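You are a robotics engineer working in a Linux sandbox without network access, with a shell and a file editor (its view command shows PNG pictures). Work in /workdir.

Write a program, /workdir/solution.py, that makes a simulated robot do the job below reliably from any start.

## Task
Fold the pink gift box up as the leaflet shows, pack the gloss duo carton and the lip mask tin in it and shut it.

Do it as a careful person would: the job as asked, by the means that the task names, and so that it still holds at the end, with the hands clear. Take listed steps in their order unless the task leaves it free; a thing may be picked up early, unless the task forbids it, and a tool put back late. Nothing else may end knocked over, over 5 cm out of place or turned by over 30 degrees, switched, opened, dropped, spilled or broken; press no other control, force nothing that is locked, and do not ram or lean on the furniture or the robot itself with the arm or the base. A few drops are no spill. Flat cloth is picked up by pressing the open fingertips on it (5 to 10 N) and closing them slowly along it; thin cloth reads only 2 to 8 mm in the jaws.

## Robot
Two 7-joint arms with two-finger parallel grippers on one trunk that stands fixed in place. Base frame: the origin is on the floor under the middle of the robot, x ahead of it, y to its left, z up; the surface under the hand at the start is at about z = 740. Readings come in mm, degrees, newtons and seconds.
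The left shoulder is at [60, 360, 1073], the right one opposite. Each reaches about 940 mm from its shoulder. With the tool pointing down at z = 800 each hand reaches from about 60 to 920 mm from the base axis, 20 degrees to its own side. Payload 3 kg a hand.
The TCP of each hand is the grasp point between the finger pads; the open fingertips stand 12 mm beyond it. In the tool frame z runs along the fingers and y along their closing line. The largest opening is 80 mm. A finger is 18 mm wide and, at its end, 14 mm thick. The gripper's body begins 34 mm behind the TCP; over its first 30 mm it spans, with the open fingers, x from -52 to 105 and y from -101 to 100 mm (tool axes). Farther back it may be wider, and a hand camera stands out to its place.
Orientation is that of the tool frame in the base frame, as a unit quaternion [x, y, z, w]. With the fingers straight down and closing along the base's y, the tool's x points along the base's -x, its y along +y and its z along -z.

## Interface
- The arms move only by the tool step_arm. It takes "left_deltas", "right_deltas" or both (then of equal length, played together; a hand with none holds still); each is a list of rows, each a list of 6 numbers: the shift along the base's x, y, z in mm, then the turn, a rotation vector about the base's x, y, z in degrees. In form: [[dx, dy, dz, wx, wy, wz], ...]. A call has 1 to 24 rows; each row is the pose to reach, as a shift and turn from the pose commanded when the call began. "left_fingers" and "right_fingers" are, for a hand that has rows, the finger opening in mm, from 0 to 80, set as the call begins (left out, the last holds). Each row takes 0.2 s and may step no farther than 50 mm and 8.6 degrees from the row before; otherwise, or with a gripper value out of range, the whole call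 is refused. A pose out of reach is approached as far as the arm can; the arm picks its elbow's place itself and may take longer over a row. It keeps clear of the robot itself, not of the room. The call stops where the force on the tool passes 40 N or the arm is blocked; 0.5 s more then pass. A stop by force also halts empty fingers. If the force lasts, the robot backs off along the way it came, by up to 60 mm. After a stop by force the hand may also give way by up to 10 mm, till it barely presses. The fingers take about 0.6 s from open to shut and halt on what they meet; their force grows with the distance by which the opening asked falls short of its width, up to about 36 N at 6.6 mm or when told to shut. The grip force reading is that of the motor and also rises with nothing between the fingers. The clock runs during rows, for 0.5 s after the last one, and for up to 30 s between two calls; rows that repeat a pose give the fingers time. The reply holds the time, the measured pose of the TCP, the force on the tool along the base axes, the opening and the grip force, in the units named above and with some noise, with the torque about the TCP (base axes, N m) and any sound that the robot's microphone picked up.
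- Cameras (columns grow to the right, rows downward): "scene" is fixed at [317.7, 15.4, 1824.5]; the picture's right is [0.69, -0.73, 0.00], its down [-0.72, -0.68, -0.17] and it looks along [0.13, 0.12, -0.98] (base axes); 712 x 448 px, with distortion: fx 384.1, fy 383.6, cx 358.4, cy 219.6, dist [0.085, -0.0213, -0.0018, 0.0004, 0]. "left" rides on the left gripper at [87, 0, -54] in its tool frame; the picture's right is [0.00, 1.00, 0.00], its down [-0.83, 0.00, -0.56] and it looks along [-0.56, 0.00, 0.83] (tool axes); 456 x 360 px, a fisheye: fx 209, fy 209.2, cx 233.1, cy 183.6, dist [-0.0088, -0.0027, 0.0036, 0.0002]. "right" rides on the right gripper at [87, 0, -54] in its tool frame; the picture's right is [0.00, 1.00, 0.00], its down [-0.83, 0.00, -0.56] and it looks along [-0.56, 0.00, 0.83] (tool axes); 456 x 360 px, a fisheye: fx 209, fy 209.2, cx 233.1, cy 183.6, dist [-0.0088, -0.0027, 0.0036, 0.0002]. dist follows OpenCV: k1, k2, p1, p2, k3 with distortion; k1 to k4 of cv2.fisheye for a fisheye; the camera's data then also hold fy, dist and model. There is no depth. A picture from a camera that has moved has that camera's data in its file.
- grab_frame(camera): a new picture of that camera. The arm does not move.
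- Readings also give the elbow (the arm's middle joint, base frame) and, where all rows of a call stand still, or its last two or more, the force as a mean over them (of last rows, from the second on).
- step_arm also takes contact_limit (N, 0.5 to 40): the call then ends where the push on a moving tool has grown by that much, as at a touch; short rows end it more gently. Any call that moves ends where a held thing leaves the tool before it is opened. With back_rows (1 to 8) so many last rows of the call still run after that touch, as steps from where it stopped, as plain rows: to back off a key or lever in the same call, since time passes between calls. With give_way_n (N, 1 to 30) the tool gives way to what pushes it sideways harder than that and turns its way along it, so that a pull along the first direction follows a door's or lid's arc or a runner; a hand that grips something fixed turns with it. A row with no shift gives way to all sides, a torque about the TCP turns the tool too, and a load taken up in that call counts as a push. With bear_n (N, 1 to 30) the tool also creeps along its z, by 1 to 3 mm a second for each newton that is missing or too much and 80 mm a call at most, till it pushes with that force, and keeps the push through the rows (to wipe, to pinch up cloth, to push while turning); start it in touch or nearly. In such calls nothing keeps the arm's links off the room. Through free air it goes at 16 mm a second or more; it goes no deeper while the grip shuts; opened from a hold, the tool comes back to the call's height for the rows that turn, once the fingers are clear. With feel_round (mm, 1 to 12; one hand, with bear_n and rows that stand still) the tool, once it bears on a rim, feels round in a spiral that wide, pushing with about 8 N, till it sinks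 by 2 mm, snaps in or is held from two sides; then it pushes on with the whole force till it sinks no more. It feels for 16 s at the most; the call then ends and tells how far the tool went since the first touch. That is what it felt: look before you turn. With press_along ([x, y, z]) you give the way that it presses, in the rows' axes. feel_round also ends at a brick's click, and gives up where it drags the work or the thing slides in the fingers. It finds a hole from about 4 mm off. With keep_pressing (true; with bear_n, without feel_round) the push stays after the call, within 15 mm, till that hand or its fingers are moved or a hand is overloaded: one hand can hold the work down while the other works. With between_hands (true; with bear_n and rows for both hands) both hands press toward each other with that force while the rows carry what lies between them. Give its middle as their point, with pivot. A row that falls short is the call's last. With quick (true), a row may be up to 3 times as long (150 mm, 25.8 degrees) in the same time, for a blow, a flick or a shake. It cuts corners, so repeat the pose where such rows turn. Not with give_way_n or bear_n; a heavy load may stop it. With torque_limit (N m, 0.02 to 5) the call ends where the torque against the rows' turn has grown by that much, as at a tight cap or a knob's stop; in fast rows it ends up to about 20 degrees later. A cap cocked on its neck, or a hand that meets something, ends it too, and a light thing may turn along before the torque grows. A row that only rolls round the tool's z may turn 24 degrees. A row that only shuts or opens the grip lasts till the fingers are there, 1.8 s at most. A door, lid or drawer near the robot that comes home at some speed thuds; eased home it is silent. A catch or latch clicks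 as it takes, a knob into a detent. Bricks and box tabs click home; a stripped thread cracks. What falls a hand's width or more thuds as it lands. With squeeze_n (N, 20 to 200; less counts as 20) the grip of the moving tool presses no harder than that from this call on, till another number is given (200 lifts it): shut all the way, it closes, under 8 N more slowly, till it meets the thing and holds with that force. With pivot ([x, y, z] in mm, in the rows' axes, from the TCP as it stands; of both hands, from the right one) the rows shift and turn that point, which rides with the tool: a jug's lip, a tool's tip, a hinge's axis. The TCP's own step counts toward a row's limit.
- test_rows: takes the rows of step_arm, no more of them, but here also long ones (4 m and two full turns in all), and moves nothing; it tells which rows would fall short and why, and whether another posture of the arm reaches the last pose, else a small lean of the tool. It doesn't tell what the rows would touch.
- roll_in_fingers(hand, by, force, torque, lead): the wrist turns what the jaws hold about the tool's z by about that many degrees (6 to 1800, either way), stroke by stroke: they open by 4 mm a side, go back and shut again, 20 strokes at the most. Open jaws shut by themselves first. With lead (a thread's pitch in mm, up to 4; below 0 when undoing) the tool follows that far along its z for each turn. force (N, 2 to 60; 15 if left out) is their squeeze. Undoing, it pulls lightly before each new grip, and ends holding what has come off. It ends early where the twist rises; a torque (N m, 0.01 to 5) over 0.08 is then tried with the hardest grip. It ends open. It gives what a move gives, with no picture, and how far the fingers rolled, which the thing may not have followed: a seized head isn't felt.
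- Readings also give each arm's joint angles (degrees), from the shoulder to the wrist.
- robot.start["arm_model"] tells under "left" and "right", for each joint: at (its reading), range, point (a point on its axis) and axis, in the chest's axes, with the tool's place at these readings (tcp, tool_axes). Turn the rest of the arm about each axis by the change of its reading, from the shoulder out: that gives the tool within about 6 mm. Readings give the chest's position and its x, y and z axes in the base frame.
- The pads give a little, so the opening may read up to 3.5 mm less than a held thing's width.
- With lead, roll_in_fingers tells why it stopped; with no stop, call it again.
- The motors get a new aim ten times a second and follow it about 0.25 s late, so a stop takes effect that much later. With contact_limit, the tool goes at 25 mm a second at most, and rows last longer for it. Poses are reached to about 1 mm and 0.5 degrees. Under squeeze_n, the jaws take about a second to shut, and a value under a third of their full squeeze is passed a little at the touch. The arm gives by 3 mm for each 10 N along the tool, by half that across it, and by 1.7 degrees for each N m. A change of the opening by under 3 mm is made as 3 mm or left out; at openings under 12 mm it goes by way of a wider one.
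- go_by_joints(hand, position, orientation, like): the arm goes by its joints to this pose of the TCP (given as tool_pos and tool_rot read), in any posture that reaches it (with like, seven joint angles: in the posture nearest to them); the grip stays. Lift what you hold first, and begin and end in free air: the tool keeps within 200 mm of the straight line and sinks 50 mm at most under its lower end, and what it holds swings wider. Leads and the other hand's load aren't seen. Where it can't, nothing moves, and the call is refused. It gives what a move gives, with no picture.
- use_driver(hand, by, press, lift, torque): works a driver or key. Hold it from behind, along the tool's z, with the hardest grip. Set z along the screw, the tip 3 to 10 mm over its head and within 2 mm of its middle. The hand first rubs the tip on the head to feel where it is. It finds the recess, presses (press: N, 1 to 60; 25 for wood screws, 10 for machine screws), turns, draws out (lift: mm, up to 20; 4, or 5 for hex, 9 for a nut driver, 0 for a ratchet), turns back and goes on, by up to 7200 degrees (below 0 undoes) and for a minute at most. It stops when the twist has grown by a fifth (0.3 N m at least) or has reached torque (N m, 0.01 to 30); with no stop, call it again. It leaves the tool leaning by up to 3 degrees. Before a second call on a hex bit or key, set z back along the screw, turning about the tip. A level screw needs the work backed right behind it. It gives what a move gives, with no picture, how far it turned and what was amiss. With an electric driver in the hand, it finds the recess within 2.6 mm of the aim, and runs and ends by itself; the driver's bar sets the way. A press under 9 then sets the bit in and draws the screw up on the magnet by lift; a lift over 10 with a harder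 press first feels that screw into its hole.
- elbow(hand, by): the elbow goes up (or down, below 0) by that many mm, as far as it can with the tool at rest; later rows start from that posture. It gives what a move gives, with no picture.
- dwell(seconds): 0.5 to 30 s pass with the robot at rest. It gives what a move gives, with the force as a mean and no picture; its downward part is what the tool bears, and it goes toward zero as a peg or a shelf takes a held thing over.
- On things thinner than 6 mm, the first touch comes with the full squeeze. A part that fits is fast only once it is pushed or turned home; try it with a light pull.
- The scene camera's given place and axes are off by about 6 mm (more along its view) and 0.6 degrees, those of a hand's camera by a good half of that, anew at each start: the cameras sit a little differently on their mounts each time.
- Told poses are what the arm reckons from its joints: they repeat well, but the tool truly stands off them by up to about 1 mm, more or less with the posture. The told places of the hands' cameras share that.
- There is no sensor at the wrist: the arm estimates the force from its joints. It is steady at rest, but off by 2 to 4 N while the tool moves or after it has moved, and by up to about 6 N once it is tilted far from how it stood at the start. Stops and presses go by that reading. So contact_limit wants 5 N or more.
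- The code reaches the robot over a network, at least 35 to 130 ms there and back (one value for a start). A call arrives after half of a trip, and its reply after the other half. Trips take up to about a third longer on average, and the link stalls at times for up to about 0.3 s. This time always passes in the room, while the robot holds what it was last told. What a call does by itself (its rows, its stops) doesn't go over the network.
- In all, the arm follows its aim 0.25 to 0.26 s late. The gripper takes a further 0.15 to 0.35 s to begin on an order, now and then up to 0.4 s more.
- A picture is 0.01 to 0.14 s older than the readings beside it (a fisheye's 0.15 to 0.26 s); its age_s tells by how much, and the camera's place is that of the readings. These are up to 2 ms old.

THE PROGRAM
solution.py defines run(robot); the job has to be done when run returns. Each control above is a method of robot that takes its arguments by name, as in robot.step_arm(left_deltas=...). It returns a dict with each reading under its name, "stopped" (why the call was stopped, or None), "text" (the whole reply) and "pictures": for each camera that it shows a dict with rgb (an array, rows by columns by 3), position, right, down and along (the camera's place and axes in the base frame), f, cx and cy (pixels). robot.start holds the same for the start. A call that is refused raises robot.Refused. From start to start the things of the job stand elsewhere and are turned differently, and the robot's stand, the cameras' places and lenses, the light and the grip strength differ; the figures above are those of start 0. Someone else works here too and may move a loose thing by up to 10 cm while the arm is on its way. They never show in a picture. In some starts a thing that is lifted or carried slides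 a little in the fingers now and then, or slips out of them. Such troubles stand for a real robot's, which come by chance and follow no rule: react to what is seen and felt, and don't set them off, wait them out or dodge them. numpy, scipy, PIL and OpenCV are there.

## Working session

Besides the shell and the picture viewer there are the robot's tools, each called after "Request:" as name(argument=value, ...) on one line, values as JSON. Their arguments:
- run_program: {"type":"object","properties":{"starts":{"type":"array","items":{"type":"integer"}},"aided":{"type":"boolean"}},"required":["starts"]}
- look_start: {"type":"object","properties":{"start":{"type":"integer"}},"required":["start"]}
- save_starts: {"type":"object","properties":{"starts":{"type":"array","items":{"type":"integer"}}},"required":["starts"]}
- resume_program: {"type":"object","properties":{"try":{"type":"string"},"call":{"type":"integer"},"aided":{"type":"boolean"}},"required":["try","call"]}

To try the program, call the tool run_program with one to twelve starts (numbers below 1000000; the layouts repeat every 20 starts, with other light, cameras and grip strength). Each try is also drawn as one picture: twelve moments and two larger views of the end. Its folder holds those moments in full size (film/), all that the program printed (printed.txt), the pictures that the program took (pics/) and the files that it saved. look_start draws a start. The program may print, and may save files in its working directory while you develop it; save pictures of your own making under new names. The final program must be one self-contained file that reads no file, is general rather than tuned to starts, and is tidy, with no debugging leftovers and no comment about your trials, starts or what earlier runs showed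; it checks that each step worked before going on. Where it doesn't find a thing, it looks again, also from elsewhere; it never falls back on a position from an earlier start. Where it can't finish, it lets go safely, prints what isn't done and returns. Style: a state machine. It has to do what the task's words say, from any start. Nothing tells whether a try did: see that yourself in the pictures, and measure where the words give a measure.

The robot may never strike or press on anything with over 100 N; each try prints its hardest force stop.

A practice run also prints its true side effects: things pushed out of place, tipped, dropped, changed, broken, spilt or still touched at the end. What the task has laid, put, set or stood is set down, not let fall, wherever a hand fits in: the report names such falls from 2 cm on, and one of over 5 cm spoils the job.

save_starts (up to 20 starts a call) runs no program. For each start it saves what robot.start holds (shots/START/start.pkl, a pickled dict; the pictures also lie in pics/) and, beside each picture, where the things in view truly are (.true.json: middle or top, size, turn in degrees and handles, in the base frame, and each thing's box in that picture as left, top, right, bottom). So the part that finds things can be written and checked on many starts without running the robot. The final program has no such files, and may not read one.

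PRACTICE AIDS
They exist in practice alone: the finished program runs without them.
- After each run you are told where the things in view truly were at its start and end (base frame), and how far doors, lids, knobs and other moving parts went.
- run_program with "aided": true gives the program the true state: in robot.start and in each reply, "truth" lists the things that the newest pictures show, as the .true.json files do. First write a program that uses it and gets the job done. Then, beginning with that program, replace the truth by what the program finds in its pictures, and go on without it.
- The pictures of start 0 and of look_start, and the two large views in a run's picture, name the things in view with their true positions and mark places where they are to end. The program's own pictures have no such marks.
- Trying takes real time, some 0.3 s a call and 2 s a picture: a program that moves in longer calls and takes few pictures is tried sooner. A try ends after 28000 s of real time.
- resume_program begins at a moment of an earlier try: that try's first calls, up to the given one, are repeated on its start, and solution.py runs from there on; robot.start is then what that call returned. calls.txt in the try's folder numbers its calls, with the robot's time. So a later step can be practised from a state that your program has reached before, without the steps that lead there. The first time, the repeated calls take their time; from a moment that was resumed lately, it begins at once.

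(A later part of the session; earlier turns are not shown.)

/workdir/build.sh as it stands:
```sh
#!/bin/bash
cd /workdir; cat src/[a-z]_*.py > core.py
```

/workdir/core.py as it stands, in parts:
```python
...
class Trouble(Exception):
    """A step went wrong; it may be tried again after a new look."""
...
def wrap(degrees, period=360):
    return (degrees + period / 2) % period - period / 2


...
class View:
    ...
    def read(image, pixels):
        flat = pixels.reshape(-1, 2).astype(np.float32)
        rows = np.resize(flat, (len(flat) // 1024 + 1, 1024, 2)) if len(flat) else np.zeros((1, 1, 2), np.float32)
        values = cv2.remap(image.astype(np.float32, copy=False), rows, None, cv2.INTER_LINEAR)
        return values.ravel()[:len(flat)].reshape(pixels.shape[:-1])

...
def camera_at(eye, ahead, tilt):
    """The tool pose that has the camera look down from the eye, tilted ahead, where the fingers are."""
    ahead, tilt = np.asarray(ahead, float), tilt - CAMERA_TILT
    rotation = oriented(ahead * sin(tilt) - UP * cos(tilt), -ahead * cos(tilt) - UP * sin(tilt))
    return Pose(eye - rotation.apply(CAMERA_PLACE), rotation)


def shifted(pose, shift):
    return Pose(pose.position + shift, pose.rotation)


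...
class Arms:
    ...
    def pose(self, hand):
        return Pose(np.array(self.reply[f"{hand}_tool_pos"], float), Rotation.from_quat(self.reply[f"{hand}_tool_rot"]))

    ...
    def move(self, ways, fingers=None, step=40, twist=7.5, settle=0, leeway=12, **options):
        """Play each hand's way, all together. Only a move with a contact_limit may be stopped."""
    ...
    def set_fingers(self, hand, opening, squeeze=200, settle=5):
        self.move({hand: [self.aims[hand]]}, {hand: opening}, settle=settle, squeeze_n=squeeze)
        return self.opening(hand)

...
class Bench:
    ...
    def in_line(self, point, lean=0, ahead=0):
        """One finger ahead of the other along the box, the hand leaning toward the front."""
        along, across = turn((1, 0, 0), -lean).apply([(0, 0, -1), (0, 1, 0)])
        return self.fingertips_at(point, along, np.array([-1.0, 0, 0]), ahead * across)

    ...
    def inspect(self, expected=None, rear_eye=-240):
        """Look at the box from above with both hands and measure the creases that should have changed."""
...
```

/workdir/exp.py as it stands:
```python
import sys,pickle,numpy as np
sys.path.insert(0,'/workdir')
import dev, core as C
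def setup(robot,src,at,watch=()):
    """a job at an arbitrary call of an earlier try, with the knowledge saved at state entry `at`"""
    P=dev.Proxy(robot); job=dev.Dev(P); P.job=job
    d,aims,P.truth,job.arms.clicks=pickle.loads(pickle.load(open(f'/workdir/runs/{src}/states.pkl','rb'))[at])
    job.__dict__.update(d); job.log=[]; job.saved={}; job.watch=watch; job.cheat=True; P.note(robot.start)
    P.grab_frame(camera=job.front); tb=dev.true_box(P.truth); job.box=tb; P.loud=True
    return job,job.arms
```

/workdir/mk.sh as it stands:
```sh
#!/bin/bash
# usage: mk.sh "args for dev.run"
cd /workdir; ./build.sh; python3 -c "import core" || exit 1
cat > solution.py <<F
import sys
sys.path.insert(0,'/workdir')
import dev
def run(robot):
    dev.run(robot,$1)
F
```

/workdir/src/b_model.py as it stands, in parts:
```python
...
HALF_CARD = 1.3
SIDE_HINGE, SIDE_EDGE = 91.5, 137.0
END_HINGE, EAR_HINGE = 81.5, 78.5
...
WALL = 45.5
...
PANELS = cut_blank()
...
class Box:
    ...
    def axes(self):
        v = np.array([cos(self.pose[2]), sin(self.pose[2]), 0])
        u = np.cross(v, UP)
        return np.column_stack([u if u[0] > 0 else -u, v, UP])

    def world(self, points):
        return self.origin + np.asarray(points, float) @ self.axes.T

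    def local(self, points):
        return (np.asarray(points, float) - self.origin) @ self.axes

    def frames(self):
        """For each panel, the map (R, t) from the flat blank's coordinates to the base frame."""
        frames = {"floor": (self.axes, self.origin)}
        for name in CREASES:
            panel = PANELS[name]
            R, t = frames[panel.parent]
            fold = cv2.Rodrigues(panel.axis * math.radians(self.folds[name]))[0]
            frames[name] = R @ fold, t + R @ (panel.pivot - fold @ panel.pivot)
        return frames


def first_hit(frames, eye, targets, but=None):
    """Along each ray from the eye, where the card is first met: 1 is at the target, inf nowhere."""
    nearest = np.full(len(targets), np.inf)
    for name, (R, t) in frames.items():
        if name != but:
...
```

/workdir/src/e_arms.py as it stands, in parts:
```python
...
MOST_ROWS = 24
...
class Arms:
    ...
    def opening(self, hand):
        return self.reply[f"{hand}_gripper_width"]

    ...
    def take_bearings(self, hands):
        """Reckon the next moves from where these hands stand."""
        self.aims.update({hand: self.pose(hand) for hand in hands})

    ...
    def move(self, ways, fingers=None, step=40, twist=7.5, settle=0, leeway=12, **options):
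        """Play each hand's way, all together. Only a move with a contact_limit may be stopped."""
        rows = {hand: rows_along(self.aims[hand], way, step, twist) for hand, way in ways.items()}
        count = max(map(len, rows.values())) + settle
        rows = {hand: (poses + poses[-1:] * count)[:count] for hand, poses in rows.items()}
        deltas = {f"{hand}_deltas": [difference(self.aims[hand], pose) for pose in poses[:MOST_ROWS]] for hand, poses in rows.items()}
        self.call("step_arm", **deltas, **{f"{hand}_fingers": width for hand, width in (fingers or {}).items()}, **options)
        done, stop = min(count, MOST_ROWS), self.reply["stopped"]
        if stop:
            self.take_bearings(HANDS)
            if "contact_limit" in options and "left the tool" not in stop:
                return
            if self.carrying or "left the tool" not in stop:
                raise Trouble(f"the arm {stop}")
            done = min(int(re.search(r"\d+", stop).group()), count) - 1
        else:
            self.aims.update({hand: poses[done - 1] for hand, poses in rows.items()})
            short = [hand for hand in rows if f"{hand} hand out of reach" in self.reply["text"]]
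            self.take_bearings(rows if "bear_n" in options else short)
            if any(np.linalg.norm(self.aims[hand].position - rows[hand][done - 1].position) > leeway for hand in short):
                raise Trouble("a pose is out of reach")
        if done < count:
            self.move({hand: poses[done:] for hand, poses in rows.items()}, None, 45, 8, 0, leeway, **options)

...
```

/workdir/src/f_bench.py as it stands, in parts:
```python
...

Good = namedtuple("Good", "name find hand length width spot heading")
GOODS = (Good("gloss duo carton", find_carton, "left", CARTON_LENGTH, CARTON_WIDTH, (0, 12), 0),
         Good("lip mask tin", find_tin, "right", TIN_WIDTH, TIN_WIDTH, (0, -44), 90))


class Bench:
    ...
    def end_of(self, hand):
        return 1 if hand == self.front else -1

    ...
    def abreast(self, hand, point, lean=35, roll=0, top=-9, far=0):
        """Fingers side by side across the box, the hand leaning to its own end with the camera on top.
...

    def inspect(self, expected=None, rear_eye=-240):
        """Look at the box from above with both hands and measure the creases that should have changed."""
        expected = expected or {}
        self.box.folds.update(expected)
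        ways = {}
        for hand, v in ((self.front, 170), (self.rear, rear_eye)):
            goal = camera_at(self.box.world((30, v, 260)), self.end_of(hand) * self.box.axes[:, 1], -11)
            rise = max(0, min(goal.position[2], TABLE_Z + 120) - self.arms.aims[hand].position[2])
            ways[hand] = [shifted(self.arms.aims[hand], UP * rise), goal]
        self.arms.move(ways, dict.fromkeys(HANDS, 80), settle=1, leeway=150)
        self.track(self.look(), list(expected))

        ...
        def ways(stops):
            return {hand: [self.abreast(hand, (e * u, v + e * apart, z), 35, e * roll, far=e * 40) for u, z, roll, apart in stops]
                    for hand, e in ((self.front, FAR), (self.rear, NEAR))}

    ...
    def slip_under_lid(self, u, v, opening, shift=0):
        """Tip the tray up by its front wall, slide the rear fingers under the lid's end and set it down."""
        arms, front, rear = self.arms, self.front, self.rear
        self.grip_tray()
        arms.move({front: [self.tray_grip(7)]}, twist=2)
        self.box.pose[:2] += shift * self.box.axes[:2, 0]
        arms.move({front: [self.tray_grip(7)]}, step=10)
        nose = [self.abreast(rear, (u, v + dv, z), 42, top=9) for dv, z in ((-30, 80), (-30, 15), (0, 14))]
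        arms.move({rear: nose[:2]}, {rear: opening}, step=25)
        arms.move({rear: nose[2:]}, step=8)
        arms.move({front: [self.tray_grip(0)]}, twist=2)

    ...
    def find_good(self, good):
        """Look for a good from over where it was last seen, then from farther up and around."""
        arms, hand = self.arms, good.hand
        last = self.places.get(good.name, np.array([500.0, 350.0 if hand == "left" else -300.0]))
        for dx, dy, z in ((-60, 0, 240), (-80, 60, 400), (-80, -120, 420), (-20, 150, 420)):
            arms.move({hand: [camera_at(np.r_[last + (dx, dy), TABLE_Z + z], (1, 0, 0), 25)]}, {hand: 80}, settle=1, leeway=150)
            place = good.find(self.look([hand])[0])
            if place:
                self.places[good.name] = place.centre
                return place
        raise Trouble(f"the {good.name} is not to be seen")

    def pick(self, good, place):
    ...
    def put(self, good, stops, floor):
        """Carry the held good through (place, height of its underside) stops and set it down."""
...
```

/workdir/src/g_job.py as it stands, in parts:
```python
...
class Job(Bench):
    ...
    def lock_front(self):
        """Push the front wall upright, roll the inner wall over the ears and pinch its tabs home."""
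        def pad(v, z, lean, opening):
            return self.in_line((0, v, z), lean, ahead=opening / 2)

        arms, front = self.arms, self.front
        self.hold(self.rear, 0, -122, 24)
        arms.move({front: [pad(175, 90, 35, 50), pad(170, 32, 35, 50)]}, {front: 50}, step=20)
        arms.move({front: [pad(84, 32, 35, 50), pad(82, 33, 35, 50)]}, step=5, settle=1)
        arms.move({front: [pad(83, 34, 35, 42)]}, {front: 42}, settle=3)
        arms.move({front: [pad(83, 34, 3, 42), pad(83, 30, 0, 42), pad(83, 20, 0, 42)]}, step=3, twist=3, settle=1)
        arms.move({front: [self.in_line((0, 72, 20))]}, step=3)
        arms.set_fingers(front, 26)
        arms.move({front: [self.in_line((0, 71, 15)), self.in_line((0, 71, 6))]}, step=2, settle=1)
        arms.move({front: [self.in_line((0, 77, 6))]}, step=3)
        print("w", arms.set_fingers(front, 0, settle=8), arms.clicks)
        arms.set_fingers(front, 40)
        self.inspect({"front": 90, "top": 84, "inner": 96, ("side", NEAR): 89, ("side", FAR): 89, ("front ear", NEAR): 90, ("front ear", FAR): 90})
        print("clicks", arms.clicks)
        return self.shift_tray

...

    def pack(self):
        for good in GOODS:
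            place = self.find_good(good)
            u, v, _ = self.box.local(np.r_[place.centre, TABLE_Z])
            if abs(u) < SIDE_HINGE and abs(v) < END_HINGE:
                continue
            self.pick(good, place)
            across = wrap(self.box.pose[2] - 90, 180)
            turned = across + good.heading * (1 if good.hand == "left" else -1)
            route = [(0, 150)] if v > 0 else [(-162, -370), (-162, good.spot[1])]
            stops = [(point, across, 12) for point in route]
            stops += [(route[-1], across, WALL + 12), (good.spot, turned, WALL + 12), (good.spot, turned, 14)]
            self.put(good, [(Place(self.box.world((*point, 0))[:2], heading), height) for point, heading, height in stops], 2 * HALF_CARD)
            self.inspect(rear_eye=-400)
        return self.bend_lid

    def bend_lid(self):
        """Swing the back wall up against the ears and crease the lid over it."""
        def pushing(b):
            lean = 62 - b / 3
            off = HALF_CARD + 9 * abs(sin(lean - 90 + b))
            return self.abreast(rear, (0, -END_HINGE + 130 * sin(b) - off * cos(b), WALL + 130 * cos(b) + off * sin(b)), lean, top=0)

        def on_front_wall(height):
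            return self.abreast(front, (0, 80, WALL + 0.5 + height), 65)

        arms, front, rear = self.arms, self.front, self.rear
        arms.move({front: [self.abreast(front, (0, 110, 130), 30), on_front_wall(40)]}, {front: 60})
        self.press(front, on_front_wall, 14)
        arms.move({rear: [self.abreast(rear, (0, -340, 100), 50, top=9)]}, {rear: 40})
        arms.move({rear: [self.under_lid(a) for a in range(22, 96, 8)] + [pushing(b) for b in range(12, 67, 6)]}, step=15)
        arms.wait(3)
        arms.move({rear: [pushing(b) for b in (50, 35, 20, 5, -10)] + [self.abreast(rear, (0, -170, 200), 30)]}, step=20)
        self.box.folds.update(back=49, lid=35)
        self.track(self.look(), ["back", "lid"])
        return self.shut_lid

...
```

Request:
run_program(starts=[15,0,8], aided=true)

```text
start 15: the program ran to its end; ended at 25 s after 9 calls; force stops 0; side effects: none; picture: runs/058_start15/film.png
truly, at the start (base frame, mm): pink gift box middle [426.0, 130.0, 741.0], turned -170.0 degrees; gloss duo carton middle [495.0, 460.0, 749.0], turned 48.0 degrees; pink gift box inside top [426.0, 129.0, 743.0], turned -170.0 degrees; lip mask tin middle [441.0, -269.0, 749.0], turned -71.0 degrees; pink gift box left lid wing middle [563.0, -55.0, 741.0], turned to 0.0 degrees (shut 90.0, open 0.0); pink gift box lid flap middle [476.0, -163.0, 741.0], turned to 0.0 degrees (shut 90.0, open 0.0); pink gift box lid middle [460.0, -70.0, 741.0], turned to 0.0 degrees (shut 90.0, open 0.0); pink gift box left back ear middle [555.0, 48.0, 741.0], turned to 0.0 degrees (shut 90.0, open 0.0); pink gift box left front ear middle [520.0, 255.0, 741.0], turned to -0.0 degrees (shut 90.0, open 0.0); pink gift box back wall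 middle [443.0, 28.0, 741.0], turned to -0.0 degrees (shut 90.0, open 0.0); gift box leaflet middle [746.0, 128.0, 873.0], turned -81.0 degrees; pink gift box inner wall middle [399.0, 284.0, 741.0], turned to 0.0 degrees (shut 90.0, open 0.0); pink gift box wall top middle [403.0, 259.0, 741.0], turned to -0.0 degrees (shut 90.0, open 0.0); pink gift box right lid wing middle [358.0, -90.0, 741.0], turned to 0.0 degrees (shut 90.0, open 0.0); pink gift box front wall middle [408.0, 233.0, 741.0], turned to -0.0 degrees (shut 90.0, open 0.0); pink gift box left side middle [538.0, 150.0, 741.0], turned to 0.0 degrees (shut 90.0, open 0.0)
truly, at the end (base frame, mm): pink gift box middle [426.0, 130.0, 741.0], turned -170.0 degrees; gloss duo carton middle [495.0, 460.0, 749.0], turned 48.0 degrees; pink gift box inside top [426.0, 129.0, 743.0], turned -170.0 degrees; lip mask tin middle [441.0, -269.0, 749.0], turned -71.0 degrees; pink gift box lid flap middle [476.0, -163.0, 741.0], turned to 0.0 degrees (shut 90.0, open 0.0); pink gift box right lid wing middle [358.0, -90.0, 741.0], turned to 0.0 degrees (shut 90.0, open 0.0); pink gift box lid middle [460.0, -70.0, 741.0], turned to 0.0 degrees (shut 90.0, open 0.0); pink gift box left lid wing middle [563.0, -55.0, 741.0], turned to 0.0 degrees (shut 90.0, open 0.0); pink gift box back wall middle [443.0, 28.0, 741.0], turned to -0.0 degrees (shut 90.0, open 0.0); pink gift box right back ear middle [331.0, 9.0, 741.0], turned to 0.0 degrees (shut 90.0, open 0.0); pink gift box left front ear middle [520.0, 255.0, 741.0], turned to -0.0 degrees (shut 90.0, open 0.0); pink gift box inner wall middle [399.0, 284.0, 741.0], turned to 0.0 degrees (shut 90.0, open 0.0); pink gift box wall top middle [403.0, 259.0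, 741.0], turned to -0.0 degrees (shut 90.0, open 0.0); pink gift box left back ear middle [555.0, 48.0, 741.0], turned to 0.0 degrees (shut 90.0, open 0.0); pink gift box front wall middle [408.0, 233.0, 741.0], turned to -0.0 degrees (shut 90.0, open 0.0); pink gift box left side middle [538.0, 150.0, 741.0], turned to 0.0 degrees (shut 90.0, open 0.0)
truly, parts that move: pink gift box left lid wing turns from 90 (shut) to 0 (open) degrees: 0 at the start, 0 to 0 on the way, 0 at the end; pink gift box lid flap turns from 90 (shut) to 0 (open) degrees: 0 at the start, 0 to 0 on the way, 0 at the end; pink gift box lid turns from 90 (shut) to 0 (open) degrees: 0 at the start, 0 to 0 on the way, 0 at the end; pink gift box left back ear turns from 90 (shut) to 0 (open) degrees: 0 at the start, 0 to 0 on the way, 0 at the end; pink gift box left front ear turns from 90 (shut) to 0 (open) degrees: -0 at the start, -0 to -0 on the way, -0 at the end; pink gift box back wall turns from 90 (shut) to 0 (open) degrees: -0 at the start, -0 to -0 on the way, -0 at the end; pink gift box inner wall turns from 90 (shut) to 0 (open) degrees: 0 at the start, 0 to 0 on the way, 0 at the end; pink gift box wall top turns from 90 (shut) to 0 (open) degrees: -0 at the start, -0 to -0 on the way, -0 at the end
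plain 51.0 21.1 | open 60.0 0.0 | s200 51.0 21.0 | open 60.0 0.0 | s25 51.0 21.5 | open 60.0 0.0 | after 51.0 20.7 | open 60.0 0.0 |

start 0: the program ran to its end; ended at 25 s after 9 calls; force stops 0; side effects: none; picture: runs/058_start0/film.png
truly, at the start (base frame, mm): pink gift box middle [541.0, 72.0, 741.0], turned 180.0 degrees; gloss duo carton middle [520.0, 392.0, 749.0], turned 59.0 degrees; pink gift box inside top [541.0, 70.0, 743.0], turned 180.0 degrees; lip mask tin middle [532.0, -317.0, 749.0], turned -88.0 degrees; pink gift box left lid wing middle [645.0, -135.0, 741.0], turned to 0.0 degrees (shut 90.0, open 0.0); pink gift box lid flap middle [541.0, -226.0, 741.0], turned to 0.0 degrees (shut 90.0, open 0.0); pink gift box lid middle [541.0, -132.0, 741.0], turned to 0.0 degrees (shut 90.0, open 0.0); pink gift box left back ear middle [655.0, -32.0, 741.0], turned to 0.0 degrees (shut 90.0, open 0.0); pink gift box back wall middle [541.0, -33.0, 741.0], turned to -0.0 degrees (shut 90.0, open 0.0); pink gift box inner wall middle [541.0, 227.0, 741.0], turned to 0.0 degrees (shut 90.0, open 0.0); pink gift box wall top middle [541.0, 202.0, 741.0], turned to -0.0 degrees (shut 90.0, open 0.0); pink gift box right lid wing middle [437.0, -134.0, 741.0], turned to 0.0 degrees (shut 90.0, open 0.0); pink gift box front wall middle [541.0, 176.0, 741.0], turned to -0.0 degrees (shut 90.0, open 0.0); pink gift box left front ear middle [655.0, 178.0, 741.0], turned to -0.0 degrees (shut 90.0, open 0.0); pink gift box left side middle [655.0, 72.0, 741.0], turned to 0.0 degrees (shut 90.0, open 0.0); pink gift box right back ear middle [427.0, -32.0, 741.0], turned to 0.0 degrees (shut 90.0, open 0.0)
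truly, at the end (base frame, mm): pink gift box middle [541.0, 72.0, 741.0], turned 180.0 degrees; gloss duo carton middle [520.0, 392.0, 749.0], turned 59.0 degrees; pink gift box inside top [541.0, 70.0, 743.0], turned 180.0 degrees; lip mask tin middle [532.0, -318.0, 749.0], turned -88.0 degrees; pink gift box lid flap middle [541.0, -226.0, 741.0], turned to 0.0 degrees (shut 90.0, open 0.0); pink gift box lid middle [541.0, -132.0, 741.0], turned to 0.0 degrees (shut 90.0, open 0.0); pink gift box right lid wing middle [437.0, -134.0, 741.0], turned to 0.0 degrees (shut 90.0, open 0.0); pink gift box left lid wing middle [645.0, -135.0, 741.0], turned to 0.0 degrees (shut 90.0, open 0.0); pink gift box back wall middle [541.0, -33.0, 741.0], turned to -0.0 degrees (shut 90.0, open 0.0); pink gift box right back ear middle [427.0, -32.0, 741.0], turned to 0.0 degrees (shut 90.0, open 0.0); pink gift box left back ear middle [655.0, -32.0, 741.0], turned to 0.0 degrees (shut 90.0, open 0.0); pink gift box inner wall middle [541.0, 227.0, 741.0], turned to 0.0 degrees (shut 90.0, open 0.0); pink gift box wall top middle [541.0, 202.0, 741.0], turned to -0.0 degrees (shut 90.0, open 0.0); pink gift box front wall middle [541.0, 176.0, 741.0], turned to -0.0 degrees (shut 90.0, open 0.0); pink gift box left front ear middle [655.0, 178.0, 741.0], turned to -0.0 degrees (shut 90.0, open 0.0); pink gift box right side middle [427.0, 72.0, 741.0], turned to 0.0 degrees (shut 90.0, open 0.0)
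truly, parts that move: pink gift box left lid wing turns from 90 (shut) to 0 (open) degrees: 0 at the start, 0 to 0 on the way, 0 at the end; pink gift box lid flap turns from 90 (shut) to 0 (open) degrees: 0 at the start, 0 to 0 on the way, 0 at the end; pink gift box lid turns from 90 (shut) to 0 (open) degrees: 0 at the start, 0 to 0 on the way, 0 at the end; pink gift box left back ear turns from 90 (shut) to 0 (open) degrees: 0 at the start, 0 to 0 on the way, 0 at the end; pink gift box back wall turns from 90 (shut) to 0 (open) degrees: -0 at the start, -0 to -0 on the way, -0 at the end; pink gift box inner wall turns from 90 (shut) to 0 (open) degrees: 0 at the start, 0 to 0 on the way, 0 at the end; pink gift box wall top turns from 90 (shut) to 0 (open) degrees: -0 at the start, -0 to -0 on the way, -0 at the end; pink gift box right lid wing turns from 90 (shut) to 0 (open) degrees: 0 at the start, 0 to 0 on the way, 0 at the end
plain 50.6 36.1 | open 60.5 0.1 | s200 50.6 36.2 | open 60.5 0.0 | s25 51.0 21.2 | open 60.1 0.0 | after 50.6 35.5 | open 60.7 0.1 |

start 8: the program ran to its end; ended at 26 s after 9 calls; force stops 0; side effects: none; picture: runs/058_start8/film.png
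truly, at the start (base frame, mm): pink gift box middle [497.0, -68.0, 741.0], turned 146.0 degrees; gloss duo carton middle [466.0, 305.0, 749.0], turned -9.0 degrees; pink gift box inside top [496.0, -70.0, 743.0], turned 146.0 degrees; lip mask tin middle [434.0, -423.0, 749.0], turned -82.0 degrees; pink gift box inner wall middle [584.0, 60.0, 741.0], turned to 0.0 degrees (shut 90.0, open 0.0); pink gift box wall top middle [570.0, 39.0, 741.0], turned to -0.0 degrees (shut 90.0, open 0.0); pink gift box left back ear middle [533.0, -218.0, 741.0], turned to 0.0 degrees (shut 90.0, open 0.0); pink gift box front wall middle [555.0, 18.0, 741.0], turned to -0.0 degrees (shut 90.0, open 0.0); gift box leaflet middle [826.0, -31.0, 873.0], turned -74.0 degrees; pink gift box left lid wing middle [467.0, -297.0, 741.0], turned to 0.0 degrees (shut 90.0, open 0.0); pink gift box right front ear middle [462.0, 84.0, 741.0], turned to -0.0 degrees (shut 90.0, open 0.0); pink gift box left side middle [591.0, -132.0, 741.0], turned to 0.0 degrees (shut 90.0, open 0.0); pink gift box left front ear middle [651.0, -44.0, 741.0], turned to -0.0 degrees (shut 90.0, open 0.0); pink gift box back wall middle [438.0, -155.0, 741.0], turned to -0.0 degrees (shut 90.0, open 0.0); pink gift box lid middle [382.0, -237.0, 741.0], turned to 0.0 degrees (shut 90.0, open 0.0); pink gift box right side middle [402.0, -4.0, 741.0], turned to 0.0 degrees (shut 90.0, open 0.0)
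truly, at the end (base frame, mm): pink gift box middle [497.0, -68.0, 741.0], turned 146.0 degrees; gloss duo carton middle [466.0, 305.0, 749.0], turned -9.0 degrees; pink gift box inside top [496.0, -70.0, 743.0], turned 146.0 degrees; lip mask tin middle [434.0, -423.0, 749.0], turned -81.0 degrees; pink gift box left lid wing middle [467.0, -297.0, 741.0], turned to 0.0 degrees (shut 90.0, open 0.0); pink gift box lid flap middle [329.0, -315.0, 741.0], turned to 0.0 degrees (shut 90.0, open 0.0); pink gift box lid middle [382.0, -237.0, 741.0], turned to 0.0 degrees (shut 90.0, open 0.0); pink gift box left back ear middle [533.0, -218.0, 741.0], turned to 0.0 degrees (shut 90.0, open 0.0); pink gift box back wall middle [438.0, -155.0, 741.0], turned to -0.0 degrees (shut 90.0, open 0.0); pink gift box right lid wing middle [295.0, -180.0, 741.0], turned to 0.0 degrees (shut 90.0, open 0.0); pink gift box left side middle [591.0, -132.0, 741.0], turned to 0.0 degrees (shut 90.0, open 0.0); pink gift box inner wall middle [584.0, 60.0, 741.0], turned to 0.0 degrees (shut 90.0, open 0.0); pink gift box right back ear middle [344.0, -90.0, 741.0], turned to 0.0 degrees (shut 90.0, open 0.0); pink gift box wall top middle [570.0, 39.0, 741.0], turned to -0.0 degrees (shut 90.0, open 0.0); pink gift box front wall middle [555.0, 18.0, 741.0], turned to -0.0 degrees (shut 90.0, open 0.0); gift box leaflet middle [826.0, -31.0, 873.0], turned -74.0 degrees
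truly, parts that move: pink gift box inner wall turns from 90 (shut) to 0 (open) degrees: 0 at the start, 0 to 0 on the way, 0 at the end; pink gift box wall top turns from 90 (shut) to 0 (open) degrees: -0 at the start, -0 to -0 on the way, -0 at the end; pink gift box left back ear turns from 90 (shut) to 0 (open) degrees: 0 at the start, 0 to 0 on the way, 0 at the end; pink gift box front wall turns from 90 (shut) to 0 (open) degrees: -0 at the start, -0 to -0 on the way, -0 at the end; pink gift box left lid wing turns from 90 (shut) to 0 (open) degrees: 0 at the start, 0 to 0 on the way, 0 at the end; pink gift box right front ear turns from 90 (shut) to 0 (open) degrees: -0 at the start, -0 to -0 on the way, -0 at the end; pink gift box left side turns from 90 (shut) to 0 (open) degrees: 0 at the start, 0 to 0 on the way, 0 at the end; pink gift box left front ear turns from 90 (shut) to 0 (open) degrees: -0 at the start, -0 to -0 on the way, -0 at the end
plain 50.4 40.4 | open 60.3 0.1 | s200 50.4 40.2 | open 60.3 0.0 | s25 50.4 22.3 | open 60.5 0.0 | after 50.2 40.0 | open 60.3 0.1 |
```

```bash
cd /workdir && cat > solution.py <<'E'
import sys
sys.path.insert(0,'/workdir')
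from exp import *
def run(robot):
    J,A=setup(robot,'056_start15',190,('front','top','inner')); F=J.front; L=J.rear
    A.move({L:[C.shifted(A.aims[L],-4.5*C.UP)]},step=2,settle=1)
    A.move({F:[J.in_line((0,73,7))]},step=2,settle=1)
    A.move({F:[A.aims[F]]},{F:0},settle=8)
    for lean in (4,8):
        A.move({F:[J.in_line((0,73,7),lean)]},{F:0},twist=2,settle=3)
    A.move({F:[J.in_line((0,75,7),0)]},{F:0},twist=2,settle=3)
    A.move({F:[J.in_line((0,77,7),0)]},{F:0},twist=2,settle=3)
    A.move({F:[J.in_line((0,77,12),0)]},{F:0},step=2,settle=3)
    A.move({F:[J.in_line((0,80,12),0)]},{F:0},step=2,settle=3)
    A.move({F:[J.in_line((0,80,8),0)]},{F:0},step=2,settle=3)
    A.set_fingers(F,40)
E
```

```text
(no output)
```

Request:
resume_program(try="056_start15", call=222, aided=true)

```text
start 15: the program ran to its end; ended at 369 s after 23 calls; force stops 0; side effects: gift box lid is still touched; picture: runs/059_start15/film.png
truly, at the start (base frame, mm): pink gift box middle [426.0, 130.0, 741.0], turned -170.0 degrees; gloss duo carton middle [495.0, 460.0, 749.0], turned 48.0 degrees; pink gift box inside top [426.0, 129.0, 743.0], turned -170.0 degrees; lip mask tin middle [441.0, -269.0, 749.0], turned -71.0 degrees; pink gift box left lid wing middle [563.0, -55.0, 741.0], turned to 0.0 degrees (shut 90.0, open 0.0); pink gift box lid flap middle [476.0, -163.0, 741.0], turned to 0.0 degrees (shut 90.0, open 0.0); pink gift box lid middle [460.0, -70.0, 741.0], turned to 0.0 degrees (shut 90.0, open 0.0); pink gift box left back ear middle [555.0, 48.0, 741.0], turned to 0.0 degrees (shut 90.0, open 0.0); pink gift box left front ear middle [520.0, 255.0, 741.0], turned to -0.0 degrees (shut 90.0, open 0.0); pink gift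 box back wall middle [443.0, 28.0, 741.0], turned to -0.0 degrees (shut 90.0, open 0.0); gift box leaflet middle [746.0, 128.0, 873.0], turned -81.0 degrees; pink gift box inner wall middle [399.0, 284.0, 741.0], turned to 0.0 degrees (shut 90.0, open 0.0); pink gift box wall top middle [403.0, 259.0, 741.0], turned to -0.0 degrees (shut 90.0, open 0.0); pink gift box right lid wing middle [358.0, -90.0, 741.0], turned to 0.0 degrees (shut 90.0, open 0.0); pink gift box front wall middle [408.0, 233.0, 741.0], turned to -0.0 degrees (shut 90.0, open 0.0); pink gift box left side middle [538.0, 150.0, 741.0], turned to 0.0 degrees (shut 90.0, open 0.0)
truly, at the end (base frame, mm): pink gift box middle [437.0, 43.0, 742.0], turned -176.0 degrees; gloss duo carton middle [495.0, 460.0, 749.0], turned 48.0 degrees; pink gift box inside top [437.0, 42.0, 743.0], turned -176.0 degrees; lip mask tin middle [443.0, -346.0, 749.0], turned -71.0 degrees; pink gift box front wall middle [431.0, 125.0, 764.0], turned to 89.4 degrees (shut 90.0, open 0.0); pink gift box inner wall middle [432.0, 118.0, 765.0], turned to 96.8 degrees (shut 90.0, open 0.0); pink gift box wall top middle [431.0, 122.0, 787.0], turned to 82.2 degrees (shut 90.0, open 0.0); pink gift box back wall middle [444.0, -61.0, 742.0], turned to -1.1 degrees (shut 90.0, open 0.0); pink gift box left front ear middle [495.0, 126.0, 765.0], turned to 89.6 degrees (shut 90.0, open 0.0); pink gift box right front ear middle [368.0, 117.0, 765.0], turned to 89.6 degrees (shut 90.0, open 0.0); pink gift box lid middle [452.0, -160.0, 741.0], turned to 0.9 degrees (shut 90.0, open 0.0); pink gift box left back ear middle [509.0, -32.0, 765.0], turned to 85.3 degrees (shut 90.0, open 0.0); pink gift box right back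 ear middle [376.0, -39.0, 765.0], turned to 90.6 degrees (shut 90.0, open 0.0); pink gift box left side middle [529.0, 50.0, 764.0], turned to 88.7 degrees (shut 90.0, open 0.0); pink gift box right side middle [345.0, 37.0, 764.0], turned to 88.7 degrees (shut 90.0, open 0.0); pink gift box left lid wing middle [556.0, -155.0, 742.0], turned to 0.2 degrees (shut 90.0, open 0.0)
truly, parts that move: pink gift box left lid wing turns from 90 (shut) to 0 (open) degrees: 0 at the start, 0 to 0.2 on the way, 0.2 at the end; pink gift box lid flap turns from 90 (shut) to 0 (open) degrees: 0 at the start, 0 to 0 on the way, 0 at the end; pink gift box lid turns from 90 (shut) to 0 (open) degrees: 0 at the start, 0 to 2.7 on the way, 0.9 at the end; pink gift box left back ear turns from 90 (shut) to 0 (open) degrees: 0 at the start, 0 to 85.4 on the way, 85.3 at the end; pink gift box left front ear turns from 90 (shut) to 0 (open) degrees: -0 at the start, -0 to 89.6 on the way, 89.6 at the end; pink gift box back wall turns from 90 (shut) to 0 (open) degrees: -0 at the start, -3.5 to 0.3 on the way, -1.1 at the end; pink gift box inner wall turns from 90 (shut) to 0 (open) degrees: 0 at the start, 0 to 107.8 on the way, 96.8 at the end; pink gift box wall top turns from 90 (shut) to 0 (open) degrees: -0 at the start, -0 to 98.1 on the way, 82.2 at the end
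     2 F [ 1. 70.  7.] [-1. -1.  1.] w27 g2 L [   0. -124.    9.] [ 1.  2. 14.] w60 g0 F=89 T=98 I=59 [0. 0.] t0
     4 F [ 0. 71.  7.] [ 1. -5.  0.] w27 g2 L [   0. -124.    9.] [ 2.  3. 15.] w60 g0 F=89 T=98 I=60 [-1.  0.] t0
     6 F [ 0. 74.  8.] [ 2. -1.  1.] w21 g20 L [   0. -123.    9.] [ 2.  3. 15.] w60 g0 F=88 T=84 I=81 [-1.  0.] t0
     8 F [ 0. 75.  7.] [2. 4. 4.] w15 g20 L [   0. -124.    9.] [ 1.  2. 15.] w60 g0 F=89 T=74 I=98 [-1.  0.] t0
     10 F [ 0. 76.  7.] [-1.  8.  6.] w13 g21 L [   0. -124.    9.] [ 2.  1. 15.] w60 g0 F=89 T=70 I=104 [-1. -1.] t1
     12 F [ 0. 78.  7.] [ 0.  7. -0.] w9 g21 L [   0. -125.    9.] [ 1. -1. 15.] w60 g0 F=90 T=72 I=108 [-1. -1.] t0
     14 F [ 0. 77.  7.] [-1.  3.  4.] w9 g22 L [   0. -125.    9.] [ 2. -0. 15.] w60 g0 F=90 T=73 I=108 [-1. -1.] t0
     16 F [ 0. 77. 11.] [ 1. -3. -3.] w9 g21 L [   0. -125.    9.] [ 1. -0. 15.] w60 g0 F=90 T=73 I=107 [-1. -1.] t1
     18 F [-0. 78. 11.] [ 2. -6. -3.] w9 g21 L [   0. -124.    9.] [ 2.  2. 15.] w60 g0 F=90 T=73 I=107 [-1.  0.] t1
     20 F [ 0. 79.  7.] [-1. -2. -3.] w9 g21 L [   0. -123.    9.] [ 2.  2. 15.] w60 g0 F=90 T=74 I=106 [-1.  0.] t0
   # 22 ['heard: click, click']
     22 F [-0. 80.  7.] [-2. -1. -0.] w40 g0 L [   0. -123.    9.] [ 2.  2. 16.] w60 g0 F=89 T=82 I=97 [-1.  0.] t0
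```

```bash
cd /workdir && python3 - <<'E'
import re
p='src/e_arms.py'; s=open(p).read()
s=s.replace('''        done, stop = min(count, MOST_ROWS), self.reply["stopped"]
        if stop:
            self.take_bearings(HANDS)
''','''        done, stop = min(count, MOST_ROWS), self.reply["stopped"]
        if stop:
            rows = {hand: rows.get(hand, [self.aims[hand]] * count) for hand in HANDS}
            self.take_bearings(HANDS)
''')
open(p,'w').write(s)
p='src/g_job.py'; s=open(p).read()
a=s.index("        arms.move({front: [self.in_line((0, 71, 15))"); b=s.index("        self.inspect({\"front\": 90")
s=s[:a]+'''        arms.move({front: [self.in_line((0, 71, 15)), self.in_line((0, 71, 7)), self.in_line((0, 73, 7))]}, step=2, settle=1)
        arms.set_fingers(front, 0, settle=8)
        for lean in (8, 10, 12):
            arms.move({front: [self.in_line((0, 73, 7), lean)]}, {front: 0}, twist=2, settle=2)
            arms.move({front: [self.in_line((0, 77, 7))]}, {front: 0}, twist=2, settle=2)
            if arms.opening(front) < 11:
                break
        arms.set_fingers(front, 40)
'''+s[b:]
open(p,'w').write(s)
E
./mk.sh "cheat=True,stop='pack',resume=('056_start15',190),loud=('lock_front',),watch=('front','top','inner')"
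```

```text
(no output)
```

Request:
resume_program(try="054_start15", call=190, aided=true)

```text
start 15: the program ran to its end; ended at 513 s after 132 calls; force stops 1, the hardest at 40 N; side effects: gift box front is still touched; gift box inner is still touched; gift box flap is still touched; picture: runs/060_start15/film.png
truly, at the start (base frame, mm): pink gift box middle [426.0, 130.0, 741.0], turned -170.0 degrees; gloss duo carton middle [495.0, 460.0, 749.0], turned 48.0 degrees; pink gift box inside top [426.0, 129.0, 743.0], turned -170.0 degrees; lip mask tin middle [441.0, -269.0, 749.0], turned -71.0 degrees; pink gift box left lid wing middle [563.0, -55.0, 741.0], turned to 0.0 degrees (shut 90.0, open 0.0); pink gift box lid flap middle [476.0, -163.0, 741.0], turned to 0.0 degrees (shut 90.0, open 0.0); pink gift box lid middle [460.0, -70.0, 741.0], turned to 0.0 degrees (shut 90.0, open 0.0); pink gift box left back ear middle [555.0, 48.0, 741.0], turned to 0.0 degrees (shut 90.0, open 0.0); pink gift box left front ear middle [520.0, 255.0, 741.0], turned to -0.0 degrees (shut 90.0, open 0.0); pink gift box back wall middle [443.0, 28.0, 741.0], turned to -0.0 degrees (shut 90.0, open 0.0); gift box leaflet middle [746.0, 128.0, 873.0], turned -81.0 degrees; pink gift box inner wall middle [399.0, 284.0, 741.0], turned to 0.0 degrees (shut 90.0, open 0.0); pink gift box wall top middle [403.0, 259.0, 741.0], turned to -0.0 degrees (shut 90.0, open 0.0); pink gift box right lid wing middle [358.0, -90.0, 741.0], turned to 0.0 degrees (shut 90.0, open 0.0); pink gift box front wall middle [408.0, 233.0, 741.0], turned to -0.0 degrees (shut 90.0, open 0.0); pink gift box left side middle [538.0, 150.0, 741.0], turned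 to 0.0 degrees (shut 90.0, open 0.0)
truly, at the end (base frame, mm): pink gift box middle [487.0, 174.0, 779.0], turned 180.0 degrees; gloss duo carton middle [495.0, 460.0, 749.0], turned 48.0 degrees; pink gift box inside top [487.0, 173.0, 781.0], turned 180.0 degrees; lip mask tin middle [443.0, -346.0, 749.0], turned -71.0 degrees; pink gift box wall top middle [487.0, 263.0, 790.0], turned to 90.0 degrees (shut 90.0, open 0.0); pink gift box inner wall middle [487.0, 252.0, 770.0], turned to 90.6 degrees (shut 90.0, open 0.0); pink gift box front wall middle [487.0, 258.0, 768.0], turned to 90.5 degrees (shut 90.0, open 0.0); pink gift box lid flap middle [485.0, -77.0, 752.0], turned to 73.0 degrees (shut 90.0, open 0.0); pink gift box right front ear middle [424.0, 255.0, 769.0], turned to 90.0 degrees (shut 90.0, open 0.0); pink gift box lid middle [486.0, -2.0, 787.0], turned to -64.9 degrees (shut 90.0, open 0.0); pink gift box left side middle [579.0, 183.0, 800.0], turned to 89.2 degrees (shut 90.0, open 0.0); pink gift box right side middle [395.0, 184.0, 800.0], turned to 89.2 degrees (shut 90.0, open 0.0); pink gift box left lid wing middle [571.0, -15.0, 799.0], turned to 96.4 degrees (shut 90.0, open 0.0); pink gift box right lid wing middle [399.0, -14.0, 799.0], turned to 92.9 degrees (shut 90.0, open 0.0); pink gift box right back ear middle [420.0, 112.0, 831.0], turned to 90.5 degrees (shut 90.0, open 0.0); pink gift box left back ear middle [553.0, 109.0, 832.0], turned to 85.2 degrees (shut 90.0, open 0.0)
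truly, parts that move: pink gift box left lid wing turns from 90 (shut) to 0 (open) degrees: 0 at the start, 0 to 165.8 on the way, 96.4 at the end; pink gift box lid flap turns from 90 (shut) to 0 (open) degrees: 0 at the start, 0 to 96.7 on the way, 73 at the end; pink gift box lid turns from 90 (shut) to 0 (open) degrees: 0 at the start, -73.8 to 3.9 on the way, -64.9 at the end; pink gift box left back ear turns from 90 (shut) to 0 (open) degrees: 0 at the start, 0 to 85.5 on the way, 85.2 at the end; pink gift box left front ear turns from 90 (shut) to 0 (open) degrees: -0 at the start, -0 to 99.6 on the way, 90 at the end; pink gift box back wall turns from 90 (shut) to 0 (open) degrees: -0 at the start, -1.1 to 2.7 on the way, -0.1 at the end; pink gift box inner wall turns from 90 (shut) to 0 (open) degrees: 0 at the start, 0 to 108.3 on the way, 90.6 at the end; pink gift box wall top turns from 90 (shut) to 0 (open) degrees: -0 at the start, -0 to 98.5 on the way, 90 at the end
ol; the commanded pose is now the measured one']
     217 F [-1. 70. 19.] [ 1. -2.  0.] w27 g3 L [   0. -117.    9.] [3. 2. 4.] w60 g0 F=89 T=98 I=50 [-2. -1.] t0
   # 219 ['stopped in row 4 (left hand): the held thing left the tool; the commanded pose is now the measured one']
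     219 F [ 0. 70. 13.] [ 1.  0. -2.] w27 g2 L [  -0. -117.    9.] [2. 1. 5.] w60 g0 F=89 T=98 I=56 [-1.  0.] t0
     221 F [ 0. 71.  8.] [-1. -5.  3.] w27 g2 L [  -0. -117.    9.] [ 1. -1. 33.] w60 g0 F=89 T=98 I=59 [-1.  0.] t0
     223 F [ 0. 72.  8.] [-1. -2.  5.] w22 g21 L [  -0. -117.    9.] [ 0. -0. 32.] w60 g0 F=89 T=90 I=72 [-1.  0.] t0
     225 F [ 0. 76.  9.] [-1.  5.  6.] w15 g21 L [  -0. -117.    9.] [ 1. -0. 32.] w60 g0 F=89 T=75 I=96 [-1.  0.] t0
     227 F [ 0. 76.  9.] [-0. -1.  4.] w14 g21 L [  -0. -117.    9.] [ 1. -1. 32.] w60 g0 F=90 T=72 I=101 [-1.  0.] t0
     229 F [ 0. 77.  9.] [-0.  9.  9.] w11 g21 L [  -0. -117.    9.] [ 1. -1. 33.] w60 g0 F=90 T=72 I=108 [-1.  0.] t0
   # 231 ['heard: click, click']
     231 F [ 0. 79.  8.] [1. 3. 1.] w9 g21 L [  -0. -117.    9.] [ 1. -1. 33.] w60 g0 F=90 T=81 I=100 [-1.  0.] t0
     233 F [-0. 79.  8.] [ 0. -1. -3.] w40 g0 L [  -0. -117.    9.] [ 1. -0. 33.] w60 g0 F=89 T=81 I=98 [-1.  0.] t0
     235 F [ 30. 185. 151.] [-0. -1. -2.] w80 g0 L [  31. -254.  151.] [3. 1. 3.] w80 g0 F=89 T=81 I=98 [-1.  0.] t0
  239 q=0.97 err[ 0.5  0.3 -0.1] [438.  36.  94.] F=89 T=81 I=98 sn=89 fen=90 sf=89 fef=90
clicks 2
[239] t=367 shift_tray [438.5  36.3  93.9]
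[249] t=385 start_wings [427.3 170.6  90.1]
   j255 l [ -5  50  45 125  29  -4  82] m29 elbow 259 tool 7
  261 q=0.98 err[0.4 0.2 0. ] [428. 171.  90.] wn=16 wf=24
[261] t=406 fold_wings [428.4 171.2  90. ]
  268 q=0.59 err[-1.  -0.6  0. ] [428. 171.  90.] 
  286 q=0.93 err[0.5 0.7 0.3] [428. 171.  90.] wn=93 wf=96
[286] t=451 fold_flap [428.5 171.7  90.3]
  311 q=0.98 err[ 0.7  0.6 -0.2] [431. 179.  90.] P=54
[311] t=495 raise_back [431.7 179.6  89.8]
   # 321 ['stopped in row 4 (right hand): the force on the tool passed its limit at 40 N (the readings are from after the stop); the commanded pose is now the me']
321 Trouble('the arm stopped in row 4 (right hand): the force on the tool passed its limit at 40 N (the readings are from after the stop); the commanded pose is now the measured one') [('enter', 76), ('enter', 1117), ('raise_back', 1029), ('move', 532)]
     321 F [ 1. 79. 28.] [0. 1. 0.] w16 g21 L [   0. -270.   25.] [ 2. -4.  2.] w40 g0 F=91 T=90 I=91 [-0. -6.] t24
```

View /workdir/runs/060_start15/film.png

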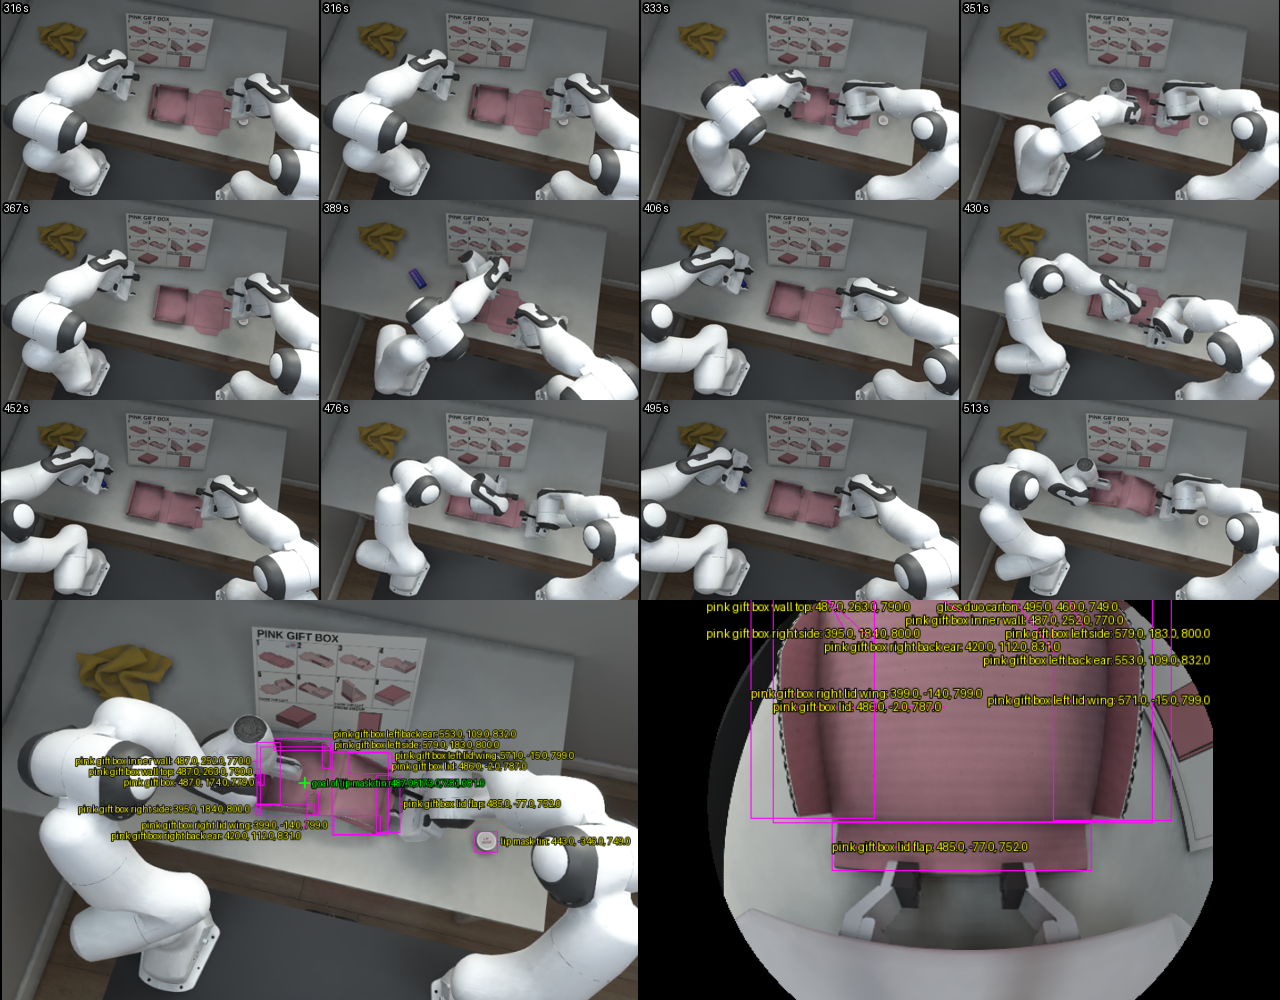

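```bash
cd /workdir && python3 - <<'E'
p='src/b_model.py'; s=open(p).read()
s=s.replace('''        return frames


def first_hit''','''        return frames

    def height(self):
        return max((PANELS[name].outline @ R[2, :2]).max() + t[2] for name, (R, t) in self.frames().items()) - TABLE_Z


def first_hit''')
open(p,'w').write(s)
p='src/f_bench.py'; s=open(p).read()
s=s.replace('''Good = namedtuple("Good", "name find hand length width spot heading")
GOODS = (Good("gloss duo carton", find_carton, "left", CARTON_LENGTH, CARTON_WIDTH, (0, 12), 0),
         Good("lip mask tin", find_tin, "right", TIN_WIDTH, TIN_WIDTH, (0, -44), 90))
''','''Good = namedtuple("Good", "name find hand length width offset heading")
GOODS = (Good("gloss duo carton", find_carton, "left", CARTON_LENGTH, CARTON_WIDTH, 27, 90),
         Good("lip mask tin", find_tin, "right", TIN_WIDTH, TIN_WIDTH, 42, 0))
''')
s=s.replace('''        ways = {}
        for hand, v in ((self.front, 170), (self.rear, rear_eye)):
            goal = camera_at(self.box.world((30, v, 260)), self.end_of(hand) * self.box.axes[:, 1], -11)
            rise = max(0, min(goal.position[2], TABLE_Z + 120) - self.arms.aims[hand].position[2])
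            ways[hand] = [shifted(self.arms.aims[hand], UP * rise), goal]
        self.arms.move(ways, dict.fromkeys(HANDS, 80), settle=1, leeway=150)
''','''        ways = {hand: self.way_to(hand, camera_at(self.box.world((30, v, 260)), self.end_of(hand) * self.box.axes[:, 1], -11))
                for hand, v in ((self.front, 170), (self.rear, rear_eye))}
        self.arms.move(ways, dict.fromkeys(HANDS, 80), settle=1, leeway=150)
''')
s=s.replace('''    def inspect(self''','''    def way_to(self, hand, goal):
        """A way to the goal that passes over all of the box."""
        clear = TABLE_Z + self.box.height() + 65
        return [shifted(pose, UP * max(0, clear - pose.position[2])) for pose in (self.arms.aims[hand], goal)] + [goal]

    def inspect(self''')
s=s.replace('''        nose = [self.abreast(rear, (u, v + dv, z), 42, top=9) for dv, z in ((-30, 80), (-30, 15), (0, 14))]
''','''        nose = [self.abreast(rear, (u, *point), 42, top=9) for point in ((-336, 100), (-336, 15), (v, 14))]
''')
s=s.replace('''            arms.move({hand: [camera_at(np.r_[last + (dx, dy), TABLE_Z + z], (1, 0, 0), 25)]}, {hand: 80}, settle=1, leeway=150)
''','''            goal = camera_at(np.r_[last + (dx, dy), TABLE_Z + z], (1, 0, 0), 25)
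            arms.move({hand: self.way_to(hand, goal)}, {hand: 80}, settle=1, leeway=150)
''')
open(p,'w').write(s)
p='src/g_job.py'; s=open(p).read()
a=s.index("    def pack(self):"); b=s.index("    def bend_lid")
s=s[:a]+'''    def is_packed(self, place):
        u, v, _ = self.box.local(np.r_[place.centre, TABLE_Z])
        return abs(u) < SIDE_HINGE and abs(v) < END_HINGE

    def pack(self):
        """Carry each good low over the table to the tray, lift it over the wall and set it down inside."""
        for good in GOODS:
            place = self.find_good(good)
            if self.is_packed(place):
                continue
            self.pick(good, place)
            across = wrap(self.box.pose[2] - 90, 180)
            spot, turned = (self.end_of(good.hand) * good.offset, -3), across + good.heading
            if good.hand == self.front:
                stops = [((spot[0], 165), turned, 12), ((spot[0], 160), turned, WALL + 12)]
            else:
                stops = [((-162, -370), across, 12), ((-162, -3), across, 12), ((-160, -3), across, WALL + 12)]
            stops += [(spot, turned, WALL + 12), (spot, turned, 14)]
            self.put(good, [(Place(self.box.world((*point, 0))[:2], heading), height) for point, heading, height in stops], 2 * HALF_CARD)
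            if not self.is_packed(self.find_good(good)):
                raise Trouble(f"the {good.name} is not in the box")
            self.inspect(rear_eye=-400)
        return self.bend_lid

'''+s[b:]
s=s.replace('''        print("clicks", arms.clicks)\n''','')
open(p,'w').write(s)
E
./mk.sh "cheat=True,stop='bend_lid',resume=('060_start15',311),loud=('raise_back','pack'),watch=('back','lid','flap')"
```

```text
(no output)
```

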